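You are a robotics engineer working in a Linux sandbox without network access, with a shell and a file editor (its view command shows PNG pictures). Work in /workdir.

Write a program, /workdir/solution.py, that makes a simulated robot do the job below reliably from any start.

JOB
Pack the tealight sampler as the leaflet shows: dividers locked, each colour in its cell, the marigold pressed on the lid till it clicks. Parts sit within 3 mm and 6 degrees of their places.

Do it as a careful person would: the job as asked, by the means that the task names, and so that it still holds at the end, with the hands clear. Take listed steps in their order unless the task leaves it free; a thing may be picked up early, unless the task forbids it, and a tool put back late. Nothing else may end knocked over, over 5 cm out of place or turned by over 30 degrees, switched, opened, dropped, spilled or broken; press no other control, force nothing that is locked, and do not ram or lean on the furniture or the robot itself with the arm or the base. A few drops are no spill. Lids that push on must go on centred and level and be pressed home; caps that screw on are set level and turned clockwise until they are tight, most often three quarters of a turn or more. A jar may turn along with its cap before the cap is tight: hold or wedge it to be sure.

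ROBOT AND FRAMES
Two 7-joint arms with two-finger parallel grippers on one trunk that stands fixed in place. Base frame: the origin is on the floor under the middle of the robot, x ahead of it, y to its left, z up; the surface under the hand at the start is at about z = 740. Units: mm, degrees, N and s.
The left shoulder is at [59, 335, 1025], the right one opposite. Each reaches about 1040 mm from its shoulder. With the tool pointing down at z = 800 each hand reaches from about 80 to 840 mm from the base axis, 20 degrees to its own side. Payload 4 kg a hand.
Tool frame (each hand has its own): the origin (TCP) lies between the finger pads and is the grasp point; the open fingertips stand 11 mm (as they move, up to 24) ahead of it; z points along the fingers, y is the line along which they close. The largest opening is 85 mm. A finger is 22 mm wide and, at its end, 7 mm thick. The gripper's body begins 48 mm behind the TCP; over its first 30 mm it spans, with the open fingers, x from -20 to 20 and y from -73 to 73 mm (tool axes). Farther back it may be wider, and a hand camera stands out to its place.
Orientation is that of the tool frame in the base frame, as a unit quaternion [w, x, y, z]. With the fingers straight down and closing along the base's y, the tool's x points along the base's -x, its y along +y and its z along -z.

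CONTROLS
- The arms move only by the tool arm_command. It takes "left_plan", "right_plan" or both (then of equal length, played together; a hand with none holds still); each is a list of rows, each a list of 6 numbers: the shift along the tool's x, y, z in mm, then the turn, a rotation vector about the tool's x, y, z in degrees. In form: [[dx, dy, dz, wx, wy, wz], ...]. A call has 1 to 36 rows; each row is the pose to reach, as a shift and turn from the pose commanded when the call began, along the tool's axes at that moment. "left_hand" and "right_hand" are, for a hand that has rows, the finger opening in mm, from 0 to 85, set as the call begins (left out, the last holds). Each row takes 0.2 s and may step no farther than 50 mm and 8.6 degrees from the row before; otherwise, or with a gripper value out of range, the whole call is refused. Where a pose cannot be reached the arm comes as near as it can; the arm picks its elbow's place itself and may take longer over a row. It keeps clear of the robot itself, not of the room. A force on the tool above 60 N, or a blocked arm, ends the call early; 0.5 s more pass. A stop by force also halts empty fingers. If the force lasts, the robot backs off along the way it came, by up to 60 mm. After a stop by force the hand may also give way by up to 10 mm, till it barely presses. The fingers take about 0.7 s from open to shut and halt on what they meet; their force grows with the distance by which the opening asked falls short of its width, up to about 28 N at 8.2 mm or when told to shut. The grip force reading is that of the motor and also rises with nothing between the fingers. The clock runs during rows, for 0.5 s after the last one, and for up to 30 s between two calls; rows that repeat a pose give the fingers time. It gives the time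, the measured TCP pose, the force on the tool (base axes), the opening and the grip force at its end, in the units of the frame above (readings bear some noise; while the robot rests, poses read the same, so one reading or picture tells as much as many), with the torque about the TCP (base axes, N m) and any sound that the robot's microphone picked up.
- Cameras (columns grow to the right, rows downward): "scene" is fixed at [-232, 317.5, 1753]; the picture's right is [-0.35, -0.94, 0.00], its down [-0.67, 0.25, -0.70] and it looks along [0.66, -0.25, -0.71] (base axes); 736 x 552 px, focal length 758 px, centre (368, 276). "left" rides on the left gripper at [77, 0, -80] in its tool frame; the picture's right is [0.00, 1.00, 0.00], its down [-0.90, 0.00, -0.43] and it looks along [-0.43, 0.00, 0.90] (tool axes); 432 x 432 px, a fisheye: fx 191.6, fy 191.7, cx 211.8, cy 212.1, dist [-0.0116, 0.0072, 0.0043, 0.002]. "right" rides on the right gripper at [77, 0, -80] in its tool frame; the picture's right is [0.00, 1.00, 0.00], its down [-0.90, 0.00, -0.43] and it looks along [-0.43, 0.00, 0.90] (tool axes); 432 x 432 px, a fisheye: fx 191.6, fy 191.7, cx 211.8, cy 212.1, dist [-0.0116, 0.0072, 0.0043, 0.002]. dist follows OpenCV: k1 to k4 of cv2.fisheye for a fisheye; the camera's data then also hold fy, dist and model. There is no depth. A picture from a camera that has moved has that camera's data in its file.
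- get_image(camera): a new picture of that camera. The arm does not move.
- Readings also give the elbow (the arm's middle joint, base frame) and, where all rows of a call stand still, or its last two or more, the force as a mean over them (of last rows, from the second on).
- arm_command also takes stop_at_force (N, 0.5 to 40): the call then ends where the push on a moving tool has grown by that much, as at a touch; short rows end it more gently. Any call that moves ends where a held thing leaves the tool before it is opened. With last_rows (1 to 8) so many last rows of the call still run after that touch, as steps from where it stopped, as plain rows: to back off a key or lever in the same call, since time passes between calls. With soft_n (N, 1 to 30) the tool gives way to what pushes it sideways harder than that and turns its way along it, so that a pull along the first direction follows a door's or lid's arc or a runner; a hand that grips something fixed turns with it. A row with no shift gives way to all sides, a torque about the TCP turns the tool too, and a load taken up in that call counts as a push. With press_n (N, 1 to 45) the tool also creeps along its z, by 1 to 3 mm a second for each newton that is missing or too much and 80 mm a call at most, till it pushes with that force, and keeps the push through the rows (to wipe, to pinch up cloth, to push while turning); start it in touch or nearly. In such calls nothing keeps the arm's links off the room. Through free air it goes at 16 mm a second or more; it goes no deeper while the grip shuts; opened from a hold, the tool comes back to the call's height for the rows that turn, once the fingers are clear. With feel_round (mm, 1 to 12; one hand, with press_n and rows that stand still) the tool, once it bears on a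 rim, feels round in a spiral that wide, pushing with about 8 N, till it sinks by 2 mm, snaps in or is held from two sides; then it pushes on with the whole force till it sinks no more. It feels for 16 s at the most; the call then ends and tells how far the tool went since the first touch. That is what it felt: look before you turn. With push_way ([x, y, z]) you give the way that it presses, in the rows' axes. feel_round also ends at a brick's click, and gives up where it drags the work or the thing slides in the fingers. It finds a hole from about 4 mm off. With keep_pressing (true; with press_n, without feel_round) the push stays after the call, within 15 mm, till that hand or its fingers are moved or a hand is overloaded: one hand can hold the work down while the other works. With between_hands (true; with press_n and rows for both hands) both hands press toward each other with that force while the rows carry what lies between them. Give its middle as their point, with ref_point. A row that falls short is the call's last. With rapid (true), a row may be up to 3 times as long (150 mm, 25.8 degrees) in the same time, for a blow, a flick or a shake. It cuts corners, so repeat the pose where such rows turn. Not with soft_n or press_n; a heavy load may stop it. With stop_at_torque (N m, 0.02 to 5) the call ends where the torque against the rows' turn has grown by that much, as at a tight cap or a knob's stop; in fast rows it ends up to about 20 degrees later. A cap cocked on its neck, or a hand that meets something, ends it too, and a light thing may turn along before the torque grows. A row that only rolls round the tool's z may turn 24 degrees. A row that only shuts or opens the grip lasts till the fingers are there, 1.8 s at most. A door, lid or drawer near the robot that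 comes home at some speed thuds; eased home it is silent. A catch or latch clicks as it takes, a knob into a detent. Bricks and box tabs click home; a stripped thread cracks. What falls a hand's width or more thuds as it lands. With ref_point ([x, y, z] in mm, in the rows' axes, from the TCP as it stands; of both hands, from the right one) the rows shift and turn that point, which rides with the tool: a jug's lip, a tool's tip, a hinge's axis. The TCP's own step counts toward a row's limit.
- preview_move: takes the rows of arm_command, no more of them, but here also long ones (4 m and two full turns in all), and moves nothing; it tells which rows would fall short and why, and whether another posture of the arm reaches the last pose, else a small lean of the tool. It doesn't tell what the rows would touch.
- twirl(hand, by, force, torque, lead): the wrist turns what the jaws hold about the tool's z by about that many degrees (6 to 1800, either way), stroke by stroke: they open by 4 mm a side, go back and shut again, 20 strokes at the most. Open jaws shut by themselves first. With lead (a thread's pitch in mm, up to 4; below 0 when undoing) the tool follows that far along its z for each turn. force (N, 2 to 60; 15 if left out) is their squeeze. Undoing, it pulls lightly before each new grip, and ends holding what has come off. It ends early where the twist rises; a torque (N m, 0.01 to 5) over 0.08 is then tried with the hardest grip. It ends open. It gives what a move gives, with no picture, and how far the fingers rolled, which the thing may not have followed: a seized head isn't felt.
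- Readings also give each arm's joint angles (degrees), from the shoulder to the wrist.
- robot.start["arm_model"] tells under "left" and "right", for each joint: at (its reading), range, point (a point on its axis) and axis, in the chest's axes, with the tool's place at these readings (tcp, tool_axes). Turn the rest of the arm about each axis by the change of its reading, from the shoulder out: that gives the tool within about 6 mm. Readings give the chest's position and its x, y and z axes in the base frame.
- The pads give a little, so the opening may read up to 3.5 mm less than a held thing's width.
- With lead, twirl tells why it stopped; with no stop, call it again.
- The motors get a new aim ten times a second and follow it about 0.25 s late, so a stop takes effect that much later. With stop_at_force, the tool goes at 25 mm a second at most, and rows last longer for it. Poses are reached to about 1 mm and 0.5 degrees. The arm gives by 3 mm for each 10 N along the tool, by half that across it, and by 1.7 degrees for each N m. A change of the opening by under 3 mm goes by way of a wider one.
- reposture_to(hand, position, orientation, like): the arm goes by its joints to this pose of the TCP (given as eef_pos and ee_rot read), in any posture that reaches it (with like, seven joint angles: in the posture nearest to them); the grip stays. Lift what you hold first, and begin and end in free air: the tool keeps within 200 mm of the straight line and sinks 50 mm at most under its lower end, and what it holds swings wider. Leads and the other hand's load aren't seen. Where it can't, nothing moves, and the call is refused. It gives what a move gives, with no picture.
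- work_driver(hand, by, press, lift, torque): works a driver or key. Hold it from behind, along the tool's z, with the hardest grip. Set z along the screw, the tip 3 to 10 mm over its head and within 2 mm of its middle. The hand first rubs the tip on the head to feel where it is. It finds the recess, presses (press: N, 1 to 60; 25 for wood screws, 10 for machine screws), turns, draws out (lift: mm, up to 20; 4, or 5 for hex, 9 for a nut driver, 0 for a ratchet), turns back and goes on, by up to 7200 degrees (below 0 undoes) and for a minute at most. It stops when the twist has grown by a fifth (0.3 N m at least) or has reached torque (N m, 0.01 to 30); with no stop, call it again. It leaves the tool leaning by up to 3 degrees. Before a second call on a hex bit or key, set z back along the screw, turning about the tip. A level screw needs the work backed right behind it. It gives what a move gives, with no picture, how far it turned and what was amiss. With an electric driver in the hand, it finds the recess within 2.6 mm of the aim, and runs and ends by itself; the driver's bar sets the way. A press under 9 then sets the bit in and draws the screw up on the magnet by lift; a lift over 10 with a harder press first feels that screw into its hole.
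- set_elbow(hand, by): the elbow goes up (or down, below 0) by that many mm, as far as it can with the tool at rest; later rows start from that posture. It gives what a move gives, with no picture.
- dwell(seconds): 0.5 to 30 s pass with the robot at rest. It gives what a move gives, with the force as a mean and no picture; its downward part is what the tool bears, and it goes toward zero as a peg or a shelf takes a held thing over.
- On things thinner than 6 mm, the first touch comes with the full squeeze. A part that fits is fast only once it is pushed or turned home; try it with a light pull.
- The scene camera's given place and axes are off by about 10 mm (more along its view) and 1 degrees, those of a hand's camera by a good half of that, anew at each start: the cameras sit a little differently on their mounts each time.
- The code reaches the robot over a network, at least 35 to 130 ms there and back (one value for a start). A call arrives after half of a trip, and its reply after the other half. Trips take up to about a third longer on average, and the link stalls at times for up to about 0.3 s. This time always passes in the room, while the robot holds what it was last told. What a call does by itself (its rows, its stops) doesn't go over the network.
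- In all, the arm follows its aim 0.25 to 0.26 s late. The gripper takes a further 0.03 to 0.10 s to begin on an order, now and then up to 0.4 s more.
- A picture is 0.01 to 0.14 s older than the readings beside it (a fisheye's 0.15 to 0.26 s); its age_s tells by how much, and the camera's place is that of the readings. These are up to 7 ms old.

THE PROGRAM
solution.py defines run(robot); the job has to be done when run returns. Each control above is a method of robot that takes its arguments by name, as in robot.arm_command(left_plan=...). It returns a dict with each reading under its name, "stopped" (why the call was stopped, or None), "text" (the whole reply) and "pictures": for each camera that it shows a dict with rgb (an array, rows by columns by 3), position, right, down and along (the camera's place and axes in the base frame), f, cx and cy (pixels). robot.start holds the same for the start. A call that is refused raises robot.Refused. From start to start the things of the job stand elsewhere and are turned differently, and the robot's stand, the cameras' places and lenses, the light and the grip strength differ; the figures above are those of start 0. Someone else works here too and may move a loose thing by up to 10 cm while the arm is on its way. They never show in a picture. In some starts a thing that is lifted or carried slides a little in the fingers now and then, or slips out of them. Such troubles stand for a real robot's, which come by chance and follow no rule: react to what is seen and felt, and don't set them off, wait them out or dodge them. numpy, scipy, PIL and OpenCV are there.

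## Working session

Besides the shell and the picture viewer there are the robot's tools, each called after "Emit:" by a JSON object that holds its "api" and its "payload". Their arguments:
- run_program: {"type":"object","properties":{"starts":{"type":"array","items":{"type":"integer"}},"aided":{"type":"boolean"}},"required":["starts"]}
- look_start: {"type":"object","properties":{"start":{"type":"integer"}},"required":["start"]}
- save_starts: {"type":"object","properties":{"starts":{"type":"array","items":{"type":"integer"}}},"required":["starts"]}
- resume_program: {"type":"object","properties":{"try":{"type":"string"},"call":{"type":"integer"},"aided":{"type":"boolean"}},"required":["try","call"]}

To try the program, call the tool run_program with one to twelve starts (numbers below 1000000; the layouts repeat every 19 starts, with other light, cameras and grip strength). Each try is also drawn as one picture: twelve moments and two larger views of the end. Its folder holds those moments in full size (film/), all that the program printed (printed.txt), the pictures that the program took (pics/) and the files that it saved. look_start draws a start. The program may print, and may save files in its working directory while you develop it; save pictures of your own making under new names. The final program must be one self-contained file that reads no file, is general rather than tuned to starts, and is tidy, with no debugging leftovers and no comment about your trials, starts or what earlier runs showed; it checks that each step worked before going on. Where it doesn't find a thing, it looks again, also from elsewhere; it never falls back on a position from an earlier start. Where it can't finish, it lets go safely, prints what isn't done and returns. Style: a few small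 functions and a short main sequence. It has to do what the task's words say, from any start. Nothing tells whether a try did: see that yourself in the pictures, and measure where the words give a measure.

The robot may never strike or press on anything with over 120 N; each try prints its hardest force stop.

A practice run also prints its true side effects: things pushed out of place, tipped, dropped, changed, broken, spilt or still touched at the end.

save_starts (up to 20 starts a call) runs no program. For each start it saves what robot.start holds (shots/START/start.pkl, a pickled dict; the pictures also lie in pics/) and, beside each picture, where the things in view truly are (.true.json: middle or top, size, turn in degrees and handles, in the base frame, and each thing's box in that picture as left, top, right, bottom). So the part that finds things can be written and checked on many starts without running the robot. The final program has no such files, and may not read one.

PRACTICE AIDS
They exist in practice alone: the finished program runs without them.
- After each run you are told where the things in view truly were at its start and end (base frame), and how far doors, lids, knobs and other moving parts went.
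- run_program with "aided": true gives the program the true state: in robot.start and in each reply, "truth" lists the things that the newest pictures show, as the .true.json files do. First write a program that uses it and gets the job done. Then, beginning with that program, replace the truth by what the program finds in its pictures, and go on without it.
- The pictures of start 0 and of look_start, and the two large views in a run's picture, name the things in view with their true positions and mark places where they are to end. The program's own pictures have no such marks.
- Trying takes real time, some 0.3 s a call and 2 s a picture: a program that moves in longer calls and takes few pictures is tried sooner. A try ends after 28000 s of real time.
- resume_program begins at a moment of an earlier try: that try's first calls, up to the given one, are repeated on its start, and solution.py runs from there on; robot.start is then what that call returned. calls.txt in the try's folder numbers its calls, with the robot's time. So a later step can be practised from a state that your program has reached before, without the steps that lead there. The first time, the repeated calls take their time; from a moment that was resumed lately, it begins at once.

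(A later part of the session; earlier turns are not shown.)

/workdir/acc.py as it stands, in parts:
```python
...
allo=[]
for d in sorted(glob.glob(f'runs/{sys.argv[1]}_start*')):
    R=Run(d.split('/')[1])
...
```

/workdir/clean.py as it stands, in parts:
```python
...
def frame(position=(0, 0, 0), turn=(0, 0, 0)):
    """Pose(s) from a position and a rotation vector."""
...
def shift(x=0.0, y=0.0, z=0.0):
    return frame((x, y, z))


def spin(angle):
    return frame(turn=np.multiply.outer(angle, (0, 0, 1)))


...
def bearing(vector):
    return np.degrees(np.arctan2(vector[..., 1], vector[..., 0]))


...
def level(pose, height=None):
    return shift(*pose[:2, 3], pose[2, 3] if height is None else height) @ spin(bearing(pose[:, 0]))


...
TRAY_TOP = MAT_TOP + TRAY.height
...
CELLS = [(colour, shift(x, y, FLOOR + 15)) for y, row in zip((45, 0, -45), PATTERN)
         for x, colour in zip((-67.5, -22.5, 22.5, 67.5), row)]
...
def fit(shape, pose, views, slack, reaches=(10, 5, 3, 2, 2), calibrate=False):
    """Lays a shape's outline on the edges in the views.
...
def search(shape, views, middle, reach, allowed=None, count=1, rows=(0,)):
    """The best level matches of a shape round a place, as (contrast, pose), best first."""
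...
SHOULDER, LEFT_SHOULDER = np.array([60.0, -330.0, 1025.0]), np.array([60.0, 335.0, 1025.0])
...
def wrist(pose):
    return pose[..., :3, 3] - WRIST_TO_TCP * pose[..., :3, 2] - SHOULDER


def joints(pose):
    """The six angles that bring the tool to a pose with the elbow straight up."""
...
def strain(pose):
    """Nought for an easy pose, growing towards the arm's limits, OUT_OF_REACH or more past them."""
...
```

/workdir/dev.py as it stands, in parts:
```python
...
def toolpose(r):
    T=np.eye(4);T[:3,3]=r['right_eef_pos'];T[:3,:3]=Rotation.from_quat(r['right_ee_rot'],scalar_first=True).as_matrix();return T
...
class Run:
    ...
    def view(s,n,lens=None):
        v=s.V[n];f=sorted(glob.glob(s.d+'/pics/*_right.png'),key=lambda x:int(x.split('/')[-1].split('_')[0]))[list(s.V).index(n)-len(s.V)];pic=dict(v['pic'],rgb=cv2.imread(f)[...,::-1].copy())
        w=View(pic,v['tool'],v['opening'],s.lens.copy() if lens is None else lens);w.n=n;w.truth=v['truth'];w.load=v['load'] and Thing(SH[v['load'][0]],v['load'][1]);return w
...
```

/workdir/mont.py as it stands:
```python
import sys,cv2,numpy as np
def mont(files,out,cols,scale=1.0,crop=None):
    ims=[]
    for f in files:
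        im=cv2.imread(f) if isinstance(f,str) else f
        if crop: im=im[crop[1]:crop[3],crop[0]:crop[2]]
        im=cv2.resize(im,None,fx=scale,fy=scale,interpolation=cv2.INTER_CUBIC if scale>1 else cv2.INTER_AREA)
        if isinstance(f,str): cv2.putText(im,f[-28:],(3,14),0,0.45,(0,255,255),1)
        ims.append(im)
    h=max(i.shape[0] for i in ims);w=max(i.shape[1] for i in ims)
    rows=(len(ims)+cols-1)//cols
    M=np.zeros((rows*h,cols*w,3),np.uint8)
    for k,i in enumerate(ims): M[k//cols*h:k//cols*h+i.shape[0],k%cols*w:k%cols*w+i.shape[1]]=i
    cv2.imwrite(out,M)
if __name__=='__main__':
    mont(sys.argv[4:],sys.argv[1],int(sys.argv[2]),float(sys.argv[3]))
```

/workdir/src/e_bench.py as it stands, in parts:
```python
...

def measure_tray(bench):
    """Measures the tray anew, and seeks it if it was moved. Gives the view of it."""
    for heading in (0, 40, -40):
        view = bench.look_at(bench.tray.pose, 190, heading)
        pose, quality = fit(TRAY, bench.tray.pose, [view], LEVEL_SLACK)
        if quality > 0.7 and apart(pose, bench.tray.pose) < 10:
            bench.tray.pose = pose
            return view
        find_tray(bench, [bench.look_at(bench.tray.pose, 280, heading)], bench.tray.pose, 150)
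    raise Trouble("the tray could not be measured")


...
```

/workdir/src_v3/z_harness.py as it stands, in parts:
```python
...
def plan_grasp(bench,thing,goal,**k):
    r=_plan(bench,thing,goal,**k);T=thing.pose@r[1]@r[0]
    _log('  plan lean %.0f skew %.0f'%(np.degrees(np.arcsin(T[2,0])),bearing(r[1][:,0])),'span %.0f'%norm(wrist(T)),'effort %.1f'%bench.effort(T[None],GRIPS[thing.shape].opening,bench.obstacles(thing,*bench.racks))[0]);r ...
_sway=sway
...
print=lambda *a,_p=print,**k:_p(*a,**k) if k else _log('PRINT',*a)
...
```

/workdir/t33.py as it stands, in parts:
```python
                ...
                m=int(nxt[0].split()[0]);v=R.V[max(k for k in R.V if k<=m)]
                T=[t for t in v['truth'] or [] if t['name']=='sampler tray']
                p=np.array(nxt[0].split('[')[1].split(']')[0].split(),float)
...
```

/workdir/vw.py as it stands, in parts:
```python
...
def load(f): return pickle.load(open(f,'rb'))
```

View /workdir/runs/036_start75/film.png

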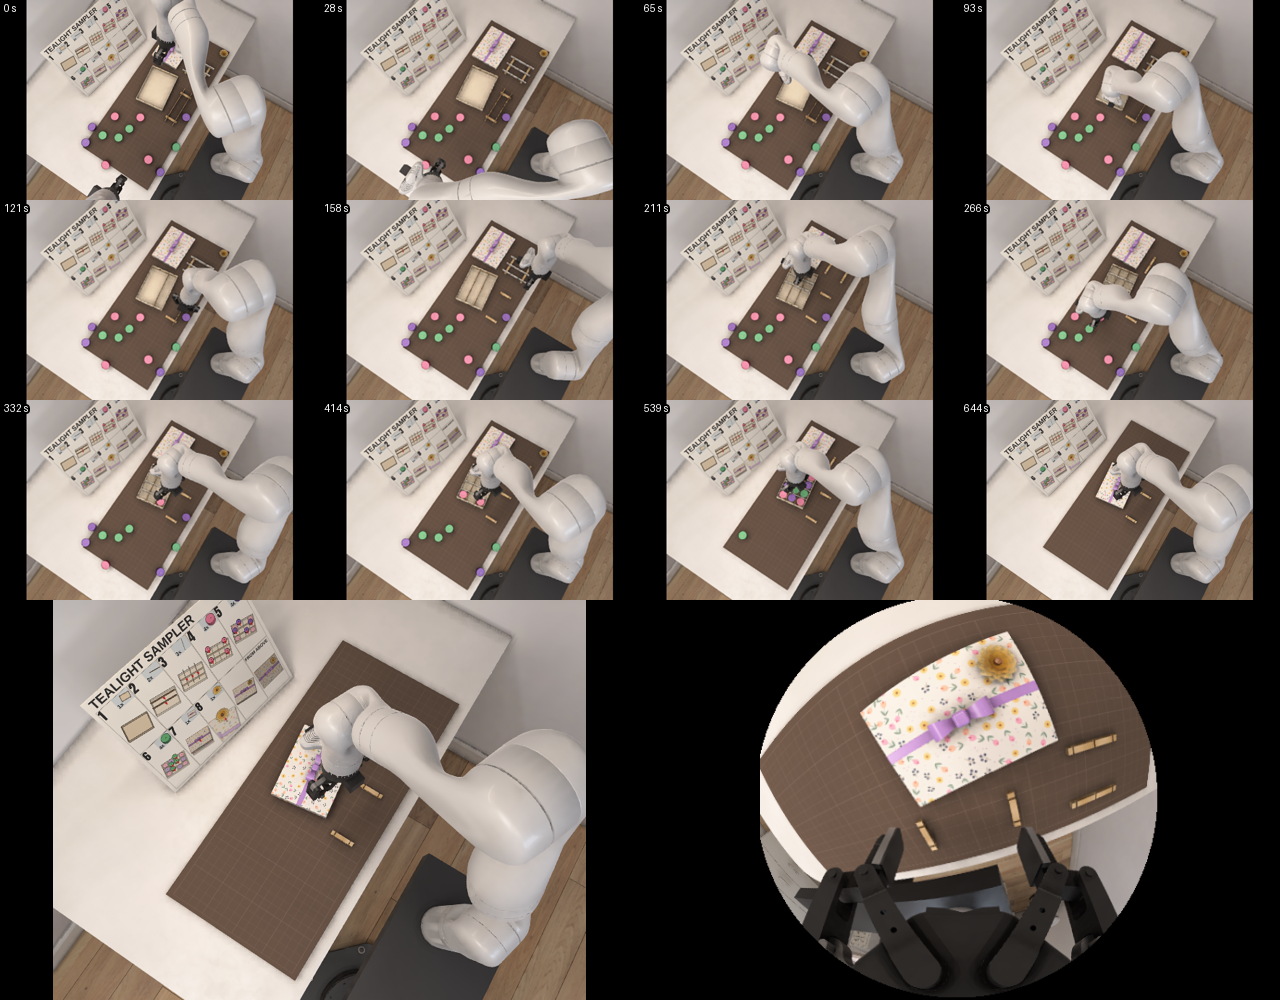

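```bash
cd /workdir && grep -a "HEARD" runs/*/log.txt | grep -v "snap *$" | cut -c1-140 | tail -30; python3 - <<'E'
from dev import *
R=Run('036_start75')
for n,name,kw,r in R.D['calls'][349:353]: print(n,r['text'][:900],'\n')
for d in sorted(glob.glob('runs/0[23]*')):
    try:R=Run(d[5:])
    except: continue
    for i,(n,name,kw,r) in enumerate(R.D['calls']):
        if 'snap' in (r.get('heard') or ''):
            p=R.D['calls'][i-1][3]
            print(d[5:],n,{k:v for k,v in kw.items() if k!='right_plan'},r['right_force'],'dz %.1f'%(r['right_eef_pos'][2]-p['right_eef_pos'][2]) if 'right_eef_pos' in p else '',[x[3].get('heard') for x in R.D['calls'][i:i+3]])
E
```

```text
runs/022_start3/log.txt: 239  524    HEARD thud 
runs/024_start4/log.txt: 414  808    HEARD snap [-1.1, -0.6, -1.5]
runs/032_start41/log.txt: 441 1093    HEARD thud 
runs/032_start52/log.txt: 102  266    HEARD thud 
runs/035_start51/log.txt: 182  474    HEARD thud 
runs/036_start60/log.txt: 355  681    HEARD snap [-0.3, -0.4, 0.2]
runs/036_start75/log.txt: 352  640    HEARD pop 
350 clock: 636.6
left_eef_pos: [175.3, 653.7, 1075.2]
left_ee_rot: [0.0, 0.859, -0.512, 0.002]
left_force: [-0.3, 0.6, -0.1]
left_ft_torque: [0.0, 0.01, 0.0]
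left_finger_gap: 85.3
left_grip_force: 0.1
left_joint angles: [-25.0, 5.2, 50.9, 97.4, -4.4, 79.4, 138.2]
left_elbow: [96.2, 351.9, 1443.0]
right_eef_pos: [541.8, -543.3, 794.9]
right_ee_rot: [0.0, 0.982, -0.19, -0.001]
right_force: [-0.7, 0.6, 0.1]
right_ft_torque: [0.05, -0.01, 0.01]
right_finger_gap: 39.6
right_grip_force: 34.6
right_joint angles: [-20.9, 45.2, 5.2, 88.3, -5.0, 46.7, 6.1]
right_elbow: [340.0, -439.8, 1323.5]
right joints allow a turn about the tool's z of: [220.0, -220.0]
chest position: [-0.1, 0.1, 1024.8]
chest axes: [[1.0, 0.0, 0.0], [0.0, 1.0, 0.0], [0.0, 0.0, 1.0]]
stopped in row 7 (right hand): the force on the tool changed by as much as was asked; the commanded pose now lies on the row's line, as far along as  

351 clock: 638.4
left_eef_pos: [174.9, 653.9, 1075.1]
left_ee_rot: [0.0, 0.859, -0.512, 0.002]
left_force: [0.2, 0.2, 0.8]
left_mean force: [0.06, 0.35, 0.04]
left_ft_torque: [0.03, 0.05, 0.02]
left_finger_gap: 85.3
left_grip_force: 0.2
left_joint angles: [-25.0, 5.2, 50.9, 97.4, -4.4, 79.4, 138.2]
left_elbow: [96.2, 351.9, 1443.0]
right_eef_pos: [541.8, -543.3, 793.1]
right_ee_rot: [-0.002, 0.982, -0.19, 0.0]
right_force: [-4.8, 1.7, 13.7]
right_mean force: [-4.8, 2.32, 12.28]
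right_ft_torque: [0.22, 0.09, 0.06]
right_finger_gap: 39.6
right_grip_force: 34.1
right_joint angles: [-21.2, 45.5, 4.9, 88.3, -5.1, 46.5, 6.3]
right_elbow: [336.8, -443.2, 1318.2]
right joints allow a turn about the tool's z of: [220.0, -220.0]
chest position: [-0.4, 0.4, 1024.8]
chest axes: [[1.0, 0.0, 0.0003], [0.0, 1.0, -0.0003], [-0.0003, 0.0003, 1.0]]
heard: snap 

352 clock: 640.0
left_eef_pos: [175.3, 653.6, 1075.3]
left_ee_rot: [0.0, 0.859, -0.512, 0.002]
left_force: [-0.4, 0.3, -0.3]
left_mean force: [0.1, 0.0, -0.08]
left_ft_torque: [0.0, 0.01, -0.01]
left_finger_gap: 85.3
left_grip_force: 0.0
left_joint angles: [-25.0, 5.2, 50.9, 97.4, -4.4, 79.4, 138.2]
left_elbow: [96.2, 351.9, 1443.0]
right_eef_pos: [542.1, -543.3, 792.9]
right_ee_rot: [-0.002, 0.982, -0.19, 0.0]
right_force: [0.8, -0.2, 0.0]
right_mean force: [-0.06, -0.05, 0.11]
right_ft_torque: [0.01, -0.02, 0.04]
right_finger_gap: 52.1
right_grip_force: 0.0
right_joint angles: [-21.2, 45.4, 4.9, 88.4, -5.2, 46.4, 6.3]
right_elbow: [338.9, -444.1, 1319.0]
right joints allow a turn about the tool's z of: [220.0, -220.0]
chest position: [-0.1, 0.1, 1024.8]
chest axes: [[1.0, 0.0, 0.0], [0.0, 1.0, 0.0], [0.0, 0.0, 1.0]]
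heard: pop 

353 clock: 641.2
left_eef_pos: [175.3, 653.6, 1075.3]
left_ee_rot: [0.0, 0.859, -0.512, 0.002]
left_force: [0.6, -0.1, 0.0]
left_ft_torque: [0.0, 0.01, -0.02]
left_finger_gap: 85.3
left_grip_force: 0.0
left_joint angles: [-25.0, 5.2, 50.9, 97.4, -4.3, 79.4, 138.2]
left_elbow: [96.2, 351.9, 1443.0]
right_eef_pos: [541.9, -542.5, 809.1]
right_ee_rot: [0.004, 0.982, -0.19, 0.0]
right_force: [0.0, -0.4, -0.2]
right_ft_torque: [-0.02, -0.01, -0.02]
right_finger_gap: 52.1
right_grip_force: 0.0
right_joint angles: [-20.3, 43.8, 5.6, 88.1, -4.5, 48.1, 5.5]
right_elbow: [332.3, -435.4, 1329.2]
right joints allow a turn about the tool's z of: [220.0, -220.0]
chest position: [-0.1, 0.1, 1024.8]
chest axes: [[1.0, 0.0, 0.0], [0.0, 1.0, 0.0], [0.0, 0.0, 1.0]] 

022_start2 371 {'stop_at_force': 3} [-2.1, 0.9, 0.4] dz -11.7 ['snap', None, None]
024_start1 357 {'stop_at_force': 3} [-0.3, -0.2, 1.2] dz -13.5 ['snap', None, None]
024_start4 414 {'press_n': 20, 'push_way': [-0.004450347989986076, 0.0004624518154238901, 0.9999899902204454], 'feel_round': 5} [-0.4, 0.8, 1.9] dz -1.9 ['snap', None, None]
025_start0 109 {'stop_at_force': 3} [-0.9, -0.2, 0.9] dz -12.9 ['snap', None, None]
025_start10 60 {'stop_at_force': 3} [0.2, -0.3, 0.0] dz -11.8 ['snap', None, None]
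025_start11 76 {'stop_at_force': 3} [-1.0, 0.6, 1.1] dz -12.2 ['snap', None, None]
025_start13 99 {'stop_at_force': 3} [-1.4, 0.3, 1.4] dz -12.4 ['snap', None, None]
025_start16 74 {'stop_at_force': 3} [-0.7, -0.2, 2.8] dz -13.5 ['snap', None, None]
025_start17 100 {'stop_at_force': 3} [0.0, 0.6, 1.4] dz -13.4 ['snap', None, None]
025_start9 73 {'stop_at_force': 3} [0.9, -0.1, 0.1] dz -11.5 ['snap', None, None]
028_start38 381 {'stop_at_force': 3} [-0.4, 1.2, 1.8] dz -14.5 ['snap', None, None]
028_start41 370 {'stop_at_force': 3} [-0.7, -0.9, 1.0] dz -11.9 ['snap', None, None]
028_start43 413 {'stop_at_force': 3} [0.7, -0.4, 1.2] dz -13.4 ['snap', None, None]
028_start44 375 {'stop_at_force': 3} [-0.5, 0.4, -1.7] dz -12.4 ['snap', None, None]
028_start45 388 {'stop_at_force': 3} [1.1, -0.2, 1.0] dz -13.1 ['snap', None, None]
028_start46 370 {'stop_at_force': 3} [0.1, -0.8, -0.1] dz -12.8 ['snap', None, None]
028_start47 456 {'stop_at_force': 3} [-0.1, -0.1, 0.3] dz -13.7 ['snap', None, None]
028_start48 351 {'stop_at_force': 3} [-0.5, -0.5, 1.4] dz -13.6 ['snap', None, None]
028_start49 419 {'press_n': 15, 'push_way': [-0.4225723620450208, -0.00419035439167912, 0.9063195020332311]} [-7.0, -4.1, 15.1] dz -2.0 ['snap', None, None]
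028_start50 438 {'stop_at_force': 3} [0.3, -0.1, 1.5] dz -13.4 ['snap', None, None]
028_start54 364 {'stop_at_force': 3} [-0.2, -0.9, 0.5] dz -13.4 ['snap', None, None]
028_start55 400 {'press_n': 15, 'push_way': [-0.2584191066253622, -0.004197062056560043, 0.9660237833516538]} [-5.2, -3.1, 14.8] dz -2.2 ['snap', None, None]
036_start58 360 {'stop_at_force': 3} [-0.6, 1.1, 0.1] dz -13.9 ['snap', None, None]
036_start60 355 {'press_n': 20, 'push_way': [-0.0023408732517958297, 0.001686850424043588, 0.9999958374153695], 'feel_round': 4} [-0.2, 0.5, 2.3] dz 0.2 ['snap', None, None]
036_start61 404 {'press_n': 15, 'push_way': [-0.0028255846390579705, -0.00012198206863581478, 0.9999960005879136]} [-5.6, 2.8, 16.0] dz -2.2 ['snap', None, None]
036_start62 409 {'stop_at_force': 3} [-0.8, -0.6, -0.4] dz -12.6 ['snap', None, None]
036_start63 359 {'stop_at_force': 3} [0.0, -0.3, 0.7] dz -12.6 ['snap', None, None]
036_start67 382 {'stop_at_force': 3} [0.4, -0.6, 1.1] dz -13.0 ['snap', None, None]
036_start69 393 {'stop_at_force': 3} [0.3, 0.6, 1.2] dz -13.3 ['snap', None, None]
036_start70 366 {'stop_at_force': 3} [-0.1, 0.8, 1.3] dz -13.5 ['snap', None, None]
036_start71 355 {'stop_at_force': 3} [-0.5, 0.3, 0.6] dz -13.8 ['snap', None, None]
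036_start72 358 {'stop_at_force': 3} [0.0, -0.4, 1.1] dz -13.2 ['snap', None, None]
036_start75 351 {'press_n': 15, 'push_way': [0.001963165654596689, -0.0003798385686088978, 0.9999980008496391]} [-4.8, 1.7, 13.7] dz -1.8 ['snap', 'pop', None]
```

```bash
cd /workdir && python3 - <<'E'
from dev import *
R=Run('036_start59')
for n,name,kw,r in R.D['calls'][284:320]:
    if 'right_eef_pos' in r:
        T=toolpose(r);print(n,name[:7],T[:3,3].round(),'q',np.round(r['right_joint angles']).astype(int),'model',joints(T).round().astype(int),'span %.0f'%norm(wrist(T)),'wr',wrist(T).round(),'strain %.1f'%strain(T),(r.get('stopped') or '')[:80], r['text'][r['text'].find('short')-60:][:200] if 'short' in r['text'] else '')
print(R.D['calls'][306][3]['text'])
E
```

```text
286 arm_com [ 142. -139.  856.] q [ 20  18 -36 137  -3  37 -53] model [ 50  14 138  18  39  35] span 283 wr [163. 192. 130.] strain 0.3  
288 set_elb [ 142. -139.  856.] q [ 32  16 -21 137 -10  38 -44] model [ 50  14 138  18  39  35] span 283 wr [163. 191. 130.] strain 0.3  
289 arm_com [ 222. -198.  843.] q [ 22  18 -21 136  10  38 -11] model [ 39  17 136   0  37   0] span 291 wr [204. 167. 123.] strain 0.1  
291 set_elb [ 222. -198.  843.] q [ 22  18 -21 136  10  38 -11] model [ 39  17 136   0  37   0] span 291 wr [204. 167. 123.] strain 0.1  
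292 arm_com [ 173. -148.  844.] q [ 35  20 -28 135  13  39 -15] model [ 58  17 135   0  38   0] span 296 wr [143. 227. 124.] strain 0.1  
294 set_elb [ 173. -148.  844.] q [ 35  20 -28 135  13  39 -15] model [ 58  17 135   0  38  -1] span 296 wr [143. 227. 124.] strain 0.1  
295 arm_com [ 123. -201.  851.] q [ 37  16 -32 142  11  40 -14] model [ 64  13 143   0  39   0] span 255 wr [ 96. 201. 125.] strain 1.1  
297 set_elb [ 123. -201.  851.] q [ 38  16 -32 142  11  40 -14] model [ 64  13 143   0  40   0] span 256 wr [ 97. 201. 125.] strain 1.1  
298 arm_com [ 176. -246.  851.] q [ 18  14 -20 142   6  40  -8] model [ 36  12 143   0  39  -1] span 255 wr [180. 131. 125.] strain 1001.1  
300 set_elb [ 176. -246.  851.] q [ 18  14 -20 142   6  40  -8] model [ 36  12 143   0  39  -1] span 255 wr [180. 131. 125.] strain 1.1  
301 arm_com [ 194. -211.  819.] q [ 36  23 -26 142  33  34   1] model [ 57  20 143 -18  30 -19] span 254 wr [129. 198.  93.] strain 1001.1  
303 set_elb [ 194. -211.  819.] q [ 48  21 -11 143  24  31  12] model [ 57  20 143 -18  30 -19] span 254 wr [129. 198.  93.] strain 1001.1  
304 arm_com [ 202. -139.  793.] q [146  65  52 138  -5  24  54] model [110  52 137 -59  49  19] span 286 wr [-96. 265. -49.] strain 0.1  
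306 set_elb [ 202. -139.  793.] q [146  65  52 138  -5  24  54] model [110  51 137 -58  49  19] span 286 wr [-96. 265. -48.] strain 0.1  
307 arm_com [ 203. -144.  841.] q [149  57  60 139   0  31  55] model [108  41 137 -51  54   9] span 285 wr [-89. 271.   3.] strain 0.2  arm can: row 6 (row 6: the arm would meet the robot's body; short by 4.0 mm and 3.0 degrees)
right joints allow a turn about the tool's z of: [0.0, -20.0]
chest position: [0.1, -0.0, 1024.7]
chest axe
308 dwell [ 203. -144.  841.] q [149  57  60 139   0  31  56] model [108  41 137 -51  54   9] span 285 wr [-89. 271.   3.] strain 0.2  
309 arm_com [ 203. -144.  841.] q [149  57  60 139   0  31  56] model [108  41 137 -51  54   9] span 285 wr [-89. 271.   3.] strain 0.2  
310 arm_com [ 203. -144.  841.] q [149  57  60 139   0  31  56] model [108  41 137 -51  54   9] span 285 wr [-89. 271.   3.] strain 0.2  
311 set_elb [ 203. -144.  841.] q [148  57  60 139   2  31  54] model [108  41 137 -51  54   9] span 285 wr [-89. 271.   3.] strain 0.2  
312 arm_com [ 203. -144.  842.] q [147  56  59 139   3  31  51] model [108  40 137 -50  54  10] span 286 wr [-86. 272.   7.] strain 0.1  arm can: row 5 (row 5: the arm would meet the robot's body; short by 4.0 mm and 4.0 degrees)
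right joints allow a turn about the tool's z of: [0.0, -10.0]
chest position: [0.1, -0.0, 1024.7]
chest axe
313 dwell [ 203. -144.  842.] q [147  56  59 139   3  31  51] model [108  40 137 -50  54  10] span 286 wr [-86. 272.   7.] strain 0.1  
314 arm_com [ 203. -144.  842.] q [147  56  59 139   3  31  51] model [108  40 137 -50  54  10] span 286 wr [-86. 272.   7.] strain 0.1  
315 arm_com [ 203. -144.  842.] q [147  56  59 139   3  31  51] model [108  40 137 -50  54  10] span 286 wr [-86. 272.   7.] strain 0.1  
316 set_elb [ 203. -144.  842.] q [147  55  58 139   6  31  48] model [108  40 137 -50  54  10] span 286 wr [-86. 272.   7.] strain 0.1  
317 arm_com [ 203. -144.  843.] q [147  54  58 139   6  31  48] model [108  40 137 -50  54  10] span 285 wr [-86. 272.   7.] strain 0.2  arm can: row 4 (row 4: the arm would meet the robot's body; short by 3.0 mm and 3.0 degrees)
right joints allow a turn about the tool's z of: [0.0, 0.0]
chest position: [0.1, -0.0, 1024.7]
chest axes:
318 dwell [ 203. -144.  843.] q [147  54  58 139   6  31  48] model [108  40 137 -50  54  10] span 285 wr [-86. 272.   7.] strain 0.2  
319 arm_com [ 203. -144.  843.] q [147  54  58 139   6  31  48] model [108  40 137 -50  54  10] span 285 wr [-86. 272.   7.] strain 0.2  
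320 arm_com [ 203. -144.  843.] q [147  54  58 139   6  31  48] model [108  40 137 -50  54  10] span 285 wr [-86. 272.   7.] strain 0.2  
clock: 557.8
left_eef_pos: [178.7, 655.3, 1076.5]
left_ee_rot: [0.001, 0.862, -0.506, 0.001]
left_force: [0.1, -0.4, 0.1]
left_ft_torque: [0.01, 0.02, 0.0]
left_finger_gap: 85.0
left_grip_force: 0.2
left_joint angles: [-18.5, 6.6, 58.7, 96.8, -5.7, 79.9, 138.9]
left_elbow: [107.9, 354.8, 1441.8]
right_eef_pos: [202.6, -143.6, 841.3]
right_ee_rot: [0.443, 0.239, 0.863, -0.036]
right_force: [-0.3, 1.0, 0.8]
right_ft_torque: [-0.05, -0.03, 0.01]
right_finger_gap: 50.2
right_grip_force: 0.0
right_joint angles: [148.6, 57.1, 60.2, 138.8, 0.4, 31.0, 55.4]
right_elbow: [-244.2, -137.2, 1249.8]
right hand out of reach, approached as far as the arm can: row 6 (row 6: the arm would meet the robot's body; short by 4.0 mm and 3.0 degrees)
right joints allow a turn about the tool's z of: [0.0, -20.0]
chest position: [0.1, -0.0, 1024.7]
chest axes: [[1.0, 0.0, 0.0], [0.0, 1.0, 0.0], [0.0, 0.0, 1.0]]
```

```bash
cd /workdir && cat > t41.py <<'E'
from dev import *
# offsets of tealights (vision, in the tray's frame) over time
rows=[]
for d in sorted(glob.glob(f'runs/{sys.argv[1]}_start*')):
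    R=Run(d[5:])
    F=[f for f in R.fits if f['who']=='measure_tray' and f['q']>0.7 and R.V[f['views'][0]]['load'] is None]
    order=sorted(range(12),key=lambda i:TEALIGHTS.index(CELLS[i][0]))
    first={};last={}
    for f in F:
        v=R.view(f['views'][0]);T=f['out']
        for i in order:
            if i in first and f is not F[-1]: continue
            c,cell=CELLS[i];con,p=search(c,[v],level(T@cell,TRAY_TOP-3),6)[0]
            if con<0.14: break
            P,q=fit(c,T@cell,[v],(3,3,0,0,0,0));e=(inv(T@cell)@P)[:2,3]
            first.setdefault(i,(e,q,v.n));last[i]=(e,q)
    tr=R.V[list(R.V)[-1]]['truth'];Tt=[t for t in tr if t['name']=='sampler tray'][0]
    print(d[-2:],'first',' '.join('%.1f'%norm(first[i][0]) for i in first),'| last',' '.join('%.1f'%norm(last[i][0]) for i in last),flush=True)
    rows+=[(d,i,first[i],last[i]) for i in first]
pickle.dump(rows,open('t41.pkl','wb'))
E
timeout 560 python3 t41.py 036
```

```text
58 first 2.0 1.4 1.5 1.4 0.5 1.2 2.1 1.4 0.6 1.8 1.5 2.2 | last 2.2 1.5 2.0 1.3 0.6 1.4 2.4 1.3 0.7 2.0 1.7 2.2
59 first 2.4 1.5 1.9 2.5 0.8 0.6 1.6 0.5 1.9 0.7 | last 2.5 1.4 2.0 2.5 0.9 0.7 1.6 0.5 2.0 0.7
60 first 1.4 2.6 0.5 0.4 0.8 1.2 1.9 1.7 2.1 0.6 3.9 0.4 | last 1.3 2.5 0.6 0.3 0.8 1.4 1.8 1.7 2.1 0.6 3.8 0.4
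61 first 1.7 1.8 1.0 1.7 1.2 1.3 2.2 0.5 1.8 1.0 1.4 2.0 | last 1.9 1.8 1.0 1.6 1.1 1.3 2.4 0.5 1.9 1.0 1.6 2.0
62 first 1.0 3.2 1.4 2.7 0.9 2.1 1.7 3.3 1.3 1.2 1.3 0.6 | last 1.3 3.3 1.2 2.8 1.0 2.0 1.8 3.3 1.5 1.4 1.4 0.6
63 first 1.7 1.4 1.8 1.4 1.4 1.3 1.6 2.0 1.0 2.1 0.2 1.2 | last 1.5 1.5 1.8 1.4 1.4 1.2 1.6 1.9 0.9 2.1 0.3 1.2
67 first 0.6 2.6 0.9 3.0 2.2 1.0 2.1 3.4 2.0 0.9 1.0 2.5 | last 0.8 2.5 1.1 3.1 2.1 1.1 2.1 3.6 1.9 0.8 0.9 2.5
69 first 1.7 1.6 0.5 1.8 1.5 0.7 2.0 1.4 2.6 1.8 1.2 1.4 | last 1.9 1.6 0.6 1.8 1.6 0.7 2.0 1.4 2.6 1.8 1.2 1.4
70 first 0.7 1.4 1.3 2.0 2.1 1.6 3.1 2.0 2.2 2.1 0.9 1.0 | last 0.9 1.5 1.2 2.1 2.2 1.5 3.1 2.0 2.2 2.1 1.0 1.0
71 first 0.9 0.9 2.4 3.1 1.8 2.5 1.3 2.3 1.0 1.9 1.4 1.4 | last 1.0 1.0 2.4 2.9 1.7 2.3 1.2 2.2 1.0 1.9 1.4 1.4
72 first 0.5 1.1 0.3 0.2 1.4 0.9 0.6 0.7 0.8 1.5 1.6 0.3 | last 0.5 1.1 0.4 0.3 1.2 0.7 0.7 0.8 0.9 1.6 1.5 0.3
75 first 0.9 0.7 1.8 2.3 1.1 1.3 0.4 0.6 1.1 2.3 0.6 2.4 | last 0.9 0.7 1.9 2.2 1.1 1.3 0.4 0.6 1.1 2.4 0.6 2.4
```

```bash
cd /workdir && python3 - <<'E'
from dev import *
W=[]
for d in sorted(glob.glob('runs/0[23]*')):
    try:R=Run(d[5:])
    except: continue
    for n,name,kw,r in R.D['calls']:
        if 'right_eef_pos' in r and n>3:
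            T=toolpose(r);w=wrist(T)+SHOULDER;W.append((d[5:],n,*w,joints(T)[0],"robot's body" in r['text'],'out of reach' in r['text']))
A=np.array([w[2:] for w in W],float)
print(len(A));i=np.argsort(A[:,0]+np.clip(abs(A[:,1])-150,0,None))
seen=set()
for k in i[:600]:
    if W[k][0] in seen: continue
    seen.add(W[k][0]);print(W[k][:2],A[k].round())
    if len(seen)>14:break
print([ (w[:2],np.round(w[2:6])) for w in W if w[6]][:20])
print(np.percentile(A[:,3],(0,1,50,99,99.9,100)))
E
```

```text
29802
('036_start59', 304) [-36. -65. 976. 110.   0.   0.]
('035_start40', 211) [ 140.  -42. 1270.   75.    0.    1.]
('030_start51', 684) [ 156. -131. 1151.   64.    0.    0.]
('028_start45', 243) [ 167.  109. 1115.   76.    0.    0.]
('029_start39', 274) [ 185.  -94. 1153.   62.    0.    0.]
('024_start1', 175) [ 185.  -92. 1152.   62.    0.    0.]
('030_start39', 377) [ 185.  -90. 1151.   62.    0.    0.]
('036_start58', 171) [ 186.  -93. 1155.   62.    0.    0.]
('036_start63', 305) [ 191.  -42. 1152.   66.    0.    0.]
('028_start44', 323) [ 192.  -42. 1153.   65.    0.    0.]
('030_start57', 537) [ 201.   20. 1126.   68.    0.    1.]
('028_start54', 232) [ 204.   54. 1115.   69.    0.    0.]
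('028_start47', 262) [ 210.   29. 1134.   67.    0.    0.]
('028_start55', 180) [ 213.   32. 1134.   67.    0.    0.]
('024_start17', 170) [ 215.   33. 1135.   67.    0.    0.]
[(('036_start59', 307), array([ -29.,  -59., 1028.,  108.])), (('036_start59', 312), array([ -26.,  -58., 1032.,  108.])), (('036_start59', 317), array([ -26.,  -58., 1032.,  108.])), (('036_start59', 322), array([ -26.,  -58., 1032.,  108.])), (('036_start59', 327), array([ -26.,  -59., 1034.,  107.])), (('036_start59', 332), array([ -24.,  -57., 1035.,  107.]))]
[-81.92 -69.61  -8.23  61.02 107.13 109.9 ]
```

```bash
cd /workdir && cat > t42.py <<'E'
from dev import *
rows=pickle.load(open('t41.pkl','rb'));RR={};out=[]
for d,i,(e,q,n),_ in rows:
    R=RR.setdefault(d,None) or Run(d[5:]);RR[d]=R
    C=R.D['calls'];k=max(j for j in range(n) if C[j][2].get('right_hand')==46.0)
    tool=toolpose(C[k-1][3]);hv=max(m for m in R.V if m<C[k][0]);V=R.V[hv]
    f=[f for f in R.fits if f['who']=='measure_tray' and f['views'][0]==n][0];T=f['out']
    f0=[f for f in R.fits if f['who']=='measure_tray' and f['views'][0]<hv][-1];T0=f0['out']
    if not V['load']: continue
    H=spin(bearing(tool[:,1])-90)[:2,:2]
    eb=T[:2,:2]@e
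    held=V['tool']@V['load'][1];tl=min((t for t in V['truth'] if 'tealight' in t['name']),key=lambda t:norm(t['centre']-held[:3,3]))
    dh=np.array(tl['centre'])-(held@shift(z=-7.5))[:3,3]
    if norm(dh)>10: dh=dh*np.nan;tl={'tilt':-1}
    rel=(tool@V['load'][1])[:3,3]-(T0@CELLS[i][1])[:3,3]
    mv=(T@CELLS[i][1]-T0@CELLS[i][1])[:2,3]
    lean=np.degrees(np.arcsin(tool[2,0]))
    out.append((int(d[-2:]),i,lean,*(eb@H),*(dh[:2]@H),dh[2],tl['tilt'],*(rel[:2]@H),rel[2],*(mv@H),C[k][0]-hv))
A=np.array(out);np.save('t42.npy',A)
print('st cell lean | final xy | held err xyz tilt | arm err xyz | tray moved')
for r in A[np.argsort(-np.hypot(A[:,3],A[:,4]))][:24]: print(r.round(1))
print('mean',np.nanmean(A[:,2:],0));print('std',np.nanstd(A[:,2:],0))
ok=~np.isnan(A).any(1);B=A[ok]
for c in (3,4):
    X=np.c_[np.ones(len(B)),B[:,2]/10,B[:,c+2],B[:,c+6],B[:,c+9]];w=np.linalg.lstsq(X,B[:,c],rcond=None)[0];print(c,w,(B[:,c]-X@w).std(),ok.sum())
E
python3 t42.py
```

```text
st cell lean | final xy | held err xyz tilt | arm err xyz | tray moved
[60.   6.   0.2 -3.8 -1.  -1.2 -0.5  1.   1.  -2.5 -0.7 11.4 -0.1  0.2  3. ]
[67.  10.  49.9 -2.4  2.4 -1.5 -0.3  0.1  5.   0.4  0.7 12.8  0.2  0.1  3. ]
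[ 62.   10.  -25.1  -3.1   1.    nan   nan   nan  -1.   -0.7  -0.   12.1  -0.   -0.2   3. ]
[62.   3.  -5.3 -3.1 -0.8 -1.5  0.1  1.2  0.   0.3  0.7 13.   0.3  0.1  3. ]
[70.   7.   0.  -3.  -0.5 -1.5  0.4  0.9  1.   0.  -0.4 12.2  0.2  0.7  3. ]
[ 71.   11.  -15.2  -2.9  -1.    nan   nan   nan  -1.   -1.   -0.2  12.6   0.4   0.    3. ]
[67.  11.  14.8 -2.7 -1.3 -1.6 -0.4  0.2 15.  -0.2 -0.9 13.6 -0.1  0.2  4. ]
[62.  11.  -4.8  1.2  2.4  0.3 -0.1 -0.4  2.   1.5  0.9 12.8 -0.1 -0.3  4. ]
[67.   3.   0.1 -2.1 -1.6  nan  nan  nan -1.  -1.1 -0.6 11.6  0.3 -0.   3. ]
[60.   3.   5.  -1.8 -1.9 -0.9 -0.2  0.6  0.  -0.9 -0.7 12.4 -0.   0.1  3. ]
[69.   2.   0.1 -2.1 -1.5 -0.7  0.2  0.9  1.  -0.9 -0.3 13.6  0.   0.1  3. ]
[ 67.    9.  -19.9  -2.4  -0.8   0.2   0.3  -0.4   3.   -1.5  -0.7  14.    0.2   0.1   3. ]
[ 59.   11.  -19.9  -2.   -1.5   nan   nan   nan  -1.   -0.3  -0.2  13.6  -0.1   0.2   3. ]
[ 71.    4.  -10.1  -2.3   0.9   0.5   0.1   1.3   0.   -1.4   0.4  11.4  -0.2  -0.1   3. ]
[ 59.    0.  -34.7  -2.3   0.8  -2.2  -0.3   1.6   4.   -0.   -0.4  14.1  -0.    0.2   3. ]
[71.   8.   0.2 -2.3 -0.4 -0.5 -0.1  1.5  1.  -0.9 -1.1 11.4 -0.1 -0.2  3. ]
[75.   9.   0.  -2.   1.3 -0.2 -0.4  0.9  0.  -0.4  1.1 12.7 -0.6  0.1  3. ]
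[75.  11.  -5.1 -2.2 -0.6  nan  nan  nan -1.   0.3 -0.8 13.1 -0.  -0.   3. ]
[71.  10.   0.  -1.8 -1.5  nan  nan  nan -1.  -0.1 -0.5 12.3 -0.   0.5  3. ]
[ 75.    5.  -34.8  -2.1   0.9  -1.2   0.2   0.2   1.   -0.3   0.3  13.5   0.8   0.3   3. ]
[67.   1.   0.  -0.1 -2.2 -0.6  0.4  1.3  1.  -0.2 -1.3 11.9  0.   0.5  3. ]
[58.   9.   0.1 -1.4  1.6 -0.3  0.4  1.2  2.  -0.8 -0.2 12.  -0.2 -0.3  3. ]
[61.   7.  20.1 -1.6 -1.4 -0.7 -0.2 -0.6  6.   0.1 -0.  13.2 -0.  -0.1  3. ]
[70.   2.  -4.9 -0.2 -2.1  0.7  0.1  0.7  0.  -1.  -0.7 14.1 -0.2  0.2  3. ]
mean [-5.2  -0.63 -0.05 -0.52 -0.04  0.96  0.85 -0.01 -0.05 12.9  -0.02 -0.05  3.09]
std [13.13  1.06  1.11  0.65  0.32  0.54  2.16  0.68  0.66  0.82  0.32  0.51  0.33]
3 [-0.18 -0.09  0.82  0.83 -0.18] 0.7496483561529368 118
4 [-0.05 -0.06  0.08  0.92 -0.35] 0.8981025551299712 118
```

```bash
cd /workdir && cat > t43.py <<'E'
from dev import *
out=[]
TOP={c:replace(c,edges=(0,),detail=None) for c in TEALIGHTS}
for d in sorted(glob.glob('runs/036_start*')+glob.glob('runs/028_start*')):
    R=Run(d[5:])
    f=[f for f in R.fits if f['who']=='measure_tray' and f['q']>0.7 and R.V[f['views'][0]]['load'] is None][-1]
    v=R.view(f['views'][0]);T=f['out'];Tt=[t for t in v.truth if t['name']=='sampler tray'][0]
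    Tt=frame(Tt['centre'])@spin(bearing(T[:,0]))
    for t in v.truth:
        if 'tealight' not in t['name']: continue
        p=(inv(Tt)@frame(t['centre']))[:2,3]
        i=np.argmin([norm(p-c[:2,3]) for _,c in CELLS]);c,cell=CELLS[i]
        if norm(p-cell[:2,3])>6: continue
        et=p-cell[:2,3];r=[int(d[-2:]),i,*et]
        u=(inv(T@cell)@frame(v.eye))[:2,3];r+=list(u)
        for s in (c,TOP[c],replace(c,edges=(0,)),replace(c,edges=(3,))):
            P,q=fit(s,T@cell,[v],(3,3,0,0,0,0));r+=[*((inv(T@cell)@P)[:2,3]-et),q]
        out.append(r)
A=np.array(out);np.save('t43.npy',A)
u=A[:,4:6];n=u/norm(u,axis=1)[:,None]
for k in range(4):
    e=A[:,6+3*k:8+3*k];q=A[:,8+3*k]
    print(k,'std',e.std(0),'to eye',(e*n).sum(1).mean(),'slope',np.polyfit(norm(u,axis=1)/100,(e*n).sum(1),1),'max',np.sort(norm(e,axis=1))[-4:],'q',np.percentile(q,(0,5,50)),'gain',np.polyfit(A[:,2:4].ravel(),e.ravel(),1))
print(np.mean(norm(A[:,2:4],axis=1)>3),len(A))
E
python3 t43.py
```

```text
0 std [0.96 0.81] to eye -1.037215032124903 slope [-1.39 -0.24] max [2.15 2.16 2.24 2.36] q [0.69 0.75 0.9 ] gain [-0.13  0.08]
1 std [0.52 0.46] to eye -0.30475602004512503 slope [-0.2  -0.19] max [1.27 1.27 1.49 1.59] q [0.55 0.84 1.  ] gain [-0.16  0.07]
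2 std [0.63 0.55] to eye -0.5509361474406029 slope [-0.48 -0.28] max [1.55 1.56 1.67 1.82] q [0.65 0.88 0.99] gain [-0.15  0.08]
3 std [0.75 0.63] to eye -0.7265773835864225 slope [-0.92 -0.2 ] max [1.75 1.8  1.82 2.1 ] q [0.76 0.94 0.99] gain [-0.14  0.08]
0.037815126050420166 238
```

```bash
cd /workdir && ls start0 start0/pics pics | head -30; python3 -c "
import json;d=json.load(open('shots/6/pics/000_scene.true.json'));print(str(d)[:1500])"; grep -n "67.5\|68.8\|69" src_v1/b_shapes.py src_v2/b_shapes.py src_v3/b_shapes.py | head; grep -n "SLOTS = \|shift(x, 0, FLOOR" src_v[12]/b_shapes.py
```

```text
pics:

start0:
pics

start0/pics:
000_left.json
000_left.png
000_right.json
000_right.png
000_scene.json
000_scene.png
{'time_s': 0.0, 'things': [{'name': 'sampler tray', 'centre': [454.0, -400.0, 758.0], 'size': [188.0, 137.0, 21.0], 'yaw': -90.0, 'tilt': 0, 'foot_top_z': [748.0, 769.0], 'box': [330, 207, 472, 311]}, {'name': 'long divider', 'centre': [284.0, -400.0, 760.0], 'size': [183.0, 2.0, 16.0], 'yaw': -90.0, 'tilt': 0, 'foot_top_z': [752.0, 768.0], 'box': [435, 280, 519, 347]}, {'name': 'long divider', 'centre': [324.0, -400.0, 760.0], 'size': [183.0, 2.0, 16.0], 'yaw': -90.0, 'tilt': 0, 'foot_top_z': [752.0, 768.0], 'box': [416, 267, 500, 331]}, {'name': 'short divider', 'centre': [319.0, -573.0, 760.0], 'size': [132.0, 2.0, 16.0], 'yaw': 0.0, 'tilt': 0, 'foot_top_z': [752.0, 768.0], 'box': [502, 226, 560, 270]}, {'name': 'short divider', 'centre': [319.0, -615.0, 760.0], 'size': [132.0, 2.0, 16.0], 'yaw': 0.0, 'tilt': 0, 'foot_top_z': [752.0, 768.0], 'box': [518, 216, 565, 251]}, {'name': 'short divider', 'centre': [319.0, -657.0, 760.0], 'size': [132.0, 2.0, 16.0], 'yaw': 0.0, 'tilt': 0, 'foot_top_z': [752.0, 768.0], 'box': [533, 206, 570, 234]}, {'name':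 'rose tealight', 'centre': [569.0, -36.0, 756.0], 'size': [38.0, 38.0, 17.0], 'yaw': -18.0, 'tilt': 0, 'foot_top_z': [748.0, 765.0], 'box': [154, 314, 182, 340]}, {'name': 'lavender tealight', 'centre': [375.0, -192.0, 756.0], 'size': [38.0, 38.0, 17.0], 'yaw': -164.0, 'tilt': 0, 'foot_top_z': [748.0, 765.0], 'box': [320, 336, 346, 364]}, {'name': 'mint tealight', 'centre': [565.0, -147.0, 756.0], 'size': [38.0, 38.0, 17.0], 'yaw
src_v1/b_shapes.py:88:         for x, colour in zip((-69, -22.7, 22.7, 69), row)]
src_v2/b_shapes.py:103:         for x, colour in zip((-67.5, -22.5, 22.5, 67.5), row)]
src_v3/b_shapes.py:104:         for x, colour in zip((-67.5, -22.5, 22.5, 67.5), row)]
src_v1/b_shapes.py:82:SLOTS = {LONG: [shift(0, y, FLOOR + 16) for y in (22.2, -22.2)],
src_v1/b_shapes.py:83:         SHORT: [shift(x, 0, FLOOR + 16) @ spin(90) for x in (0, -45.3, 45.3)]}
src_v2/b_shapes.py:97:SLOTS = {LONG: [shift(0, y, FLOOR + 16) for y in (22.5, -22.5)],
src_v2/b_shapes.py:98:         SHORT: [shift(x, 0, FLOOR + 16) @ spin(90) for x in (0, -45, 45)]}
```

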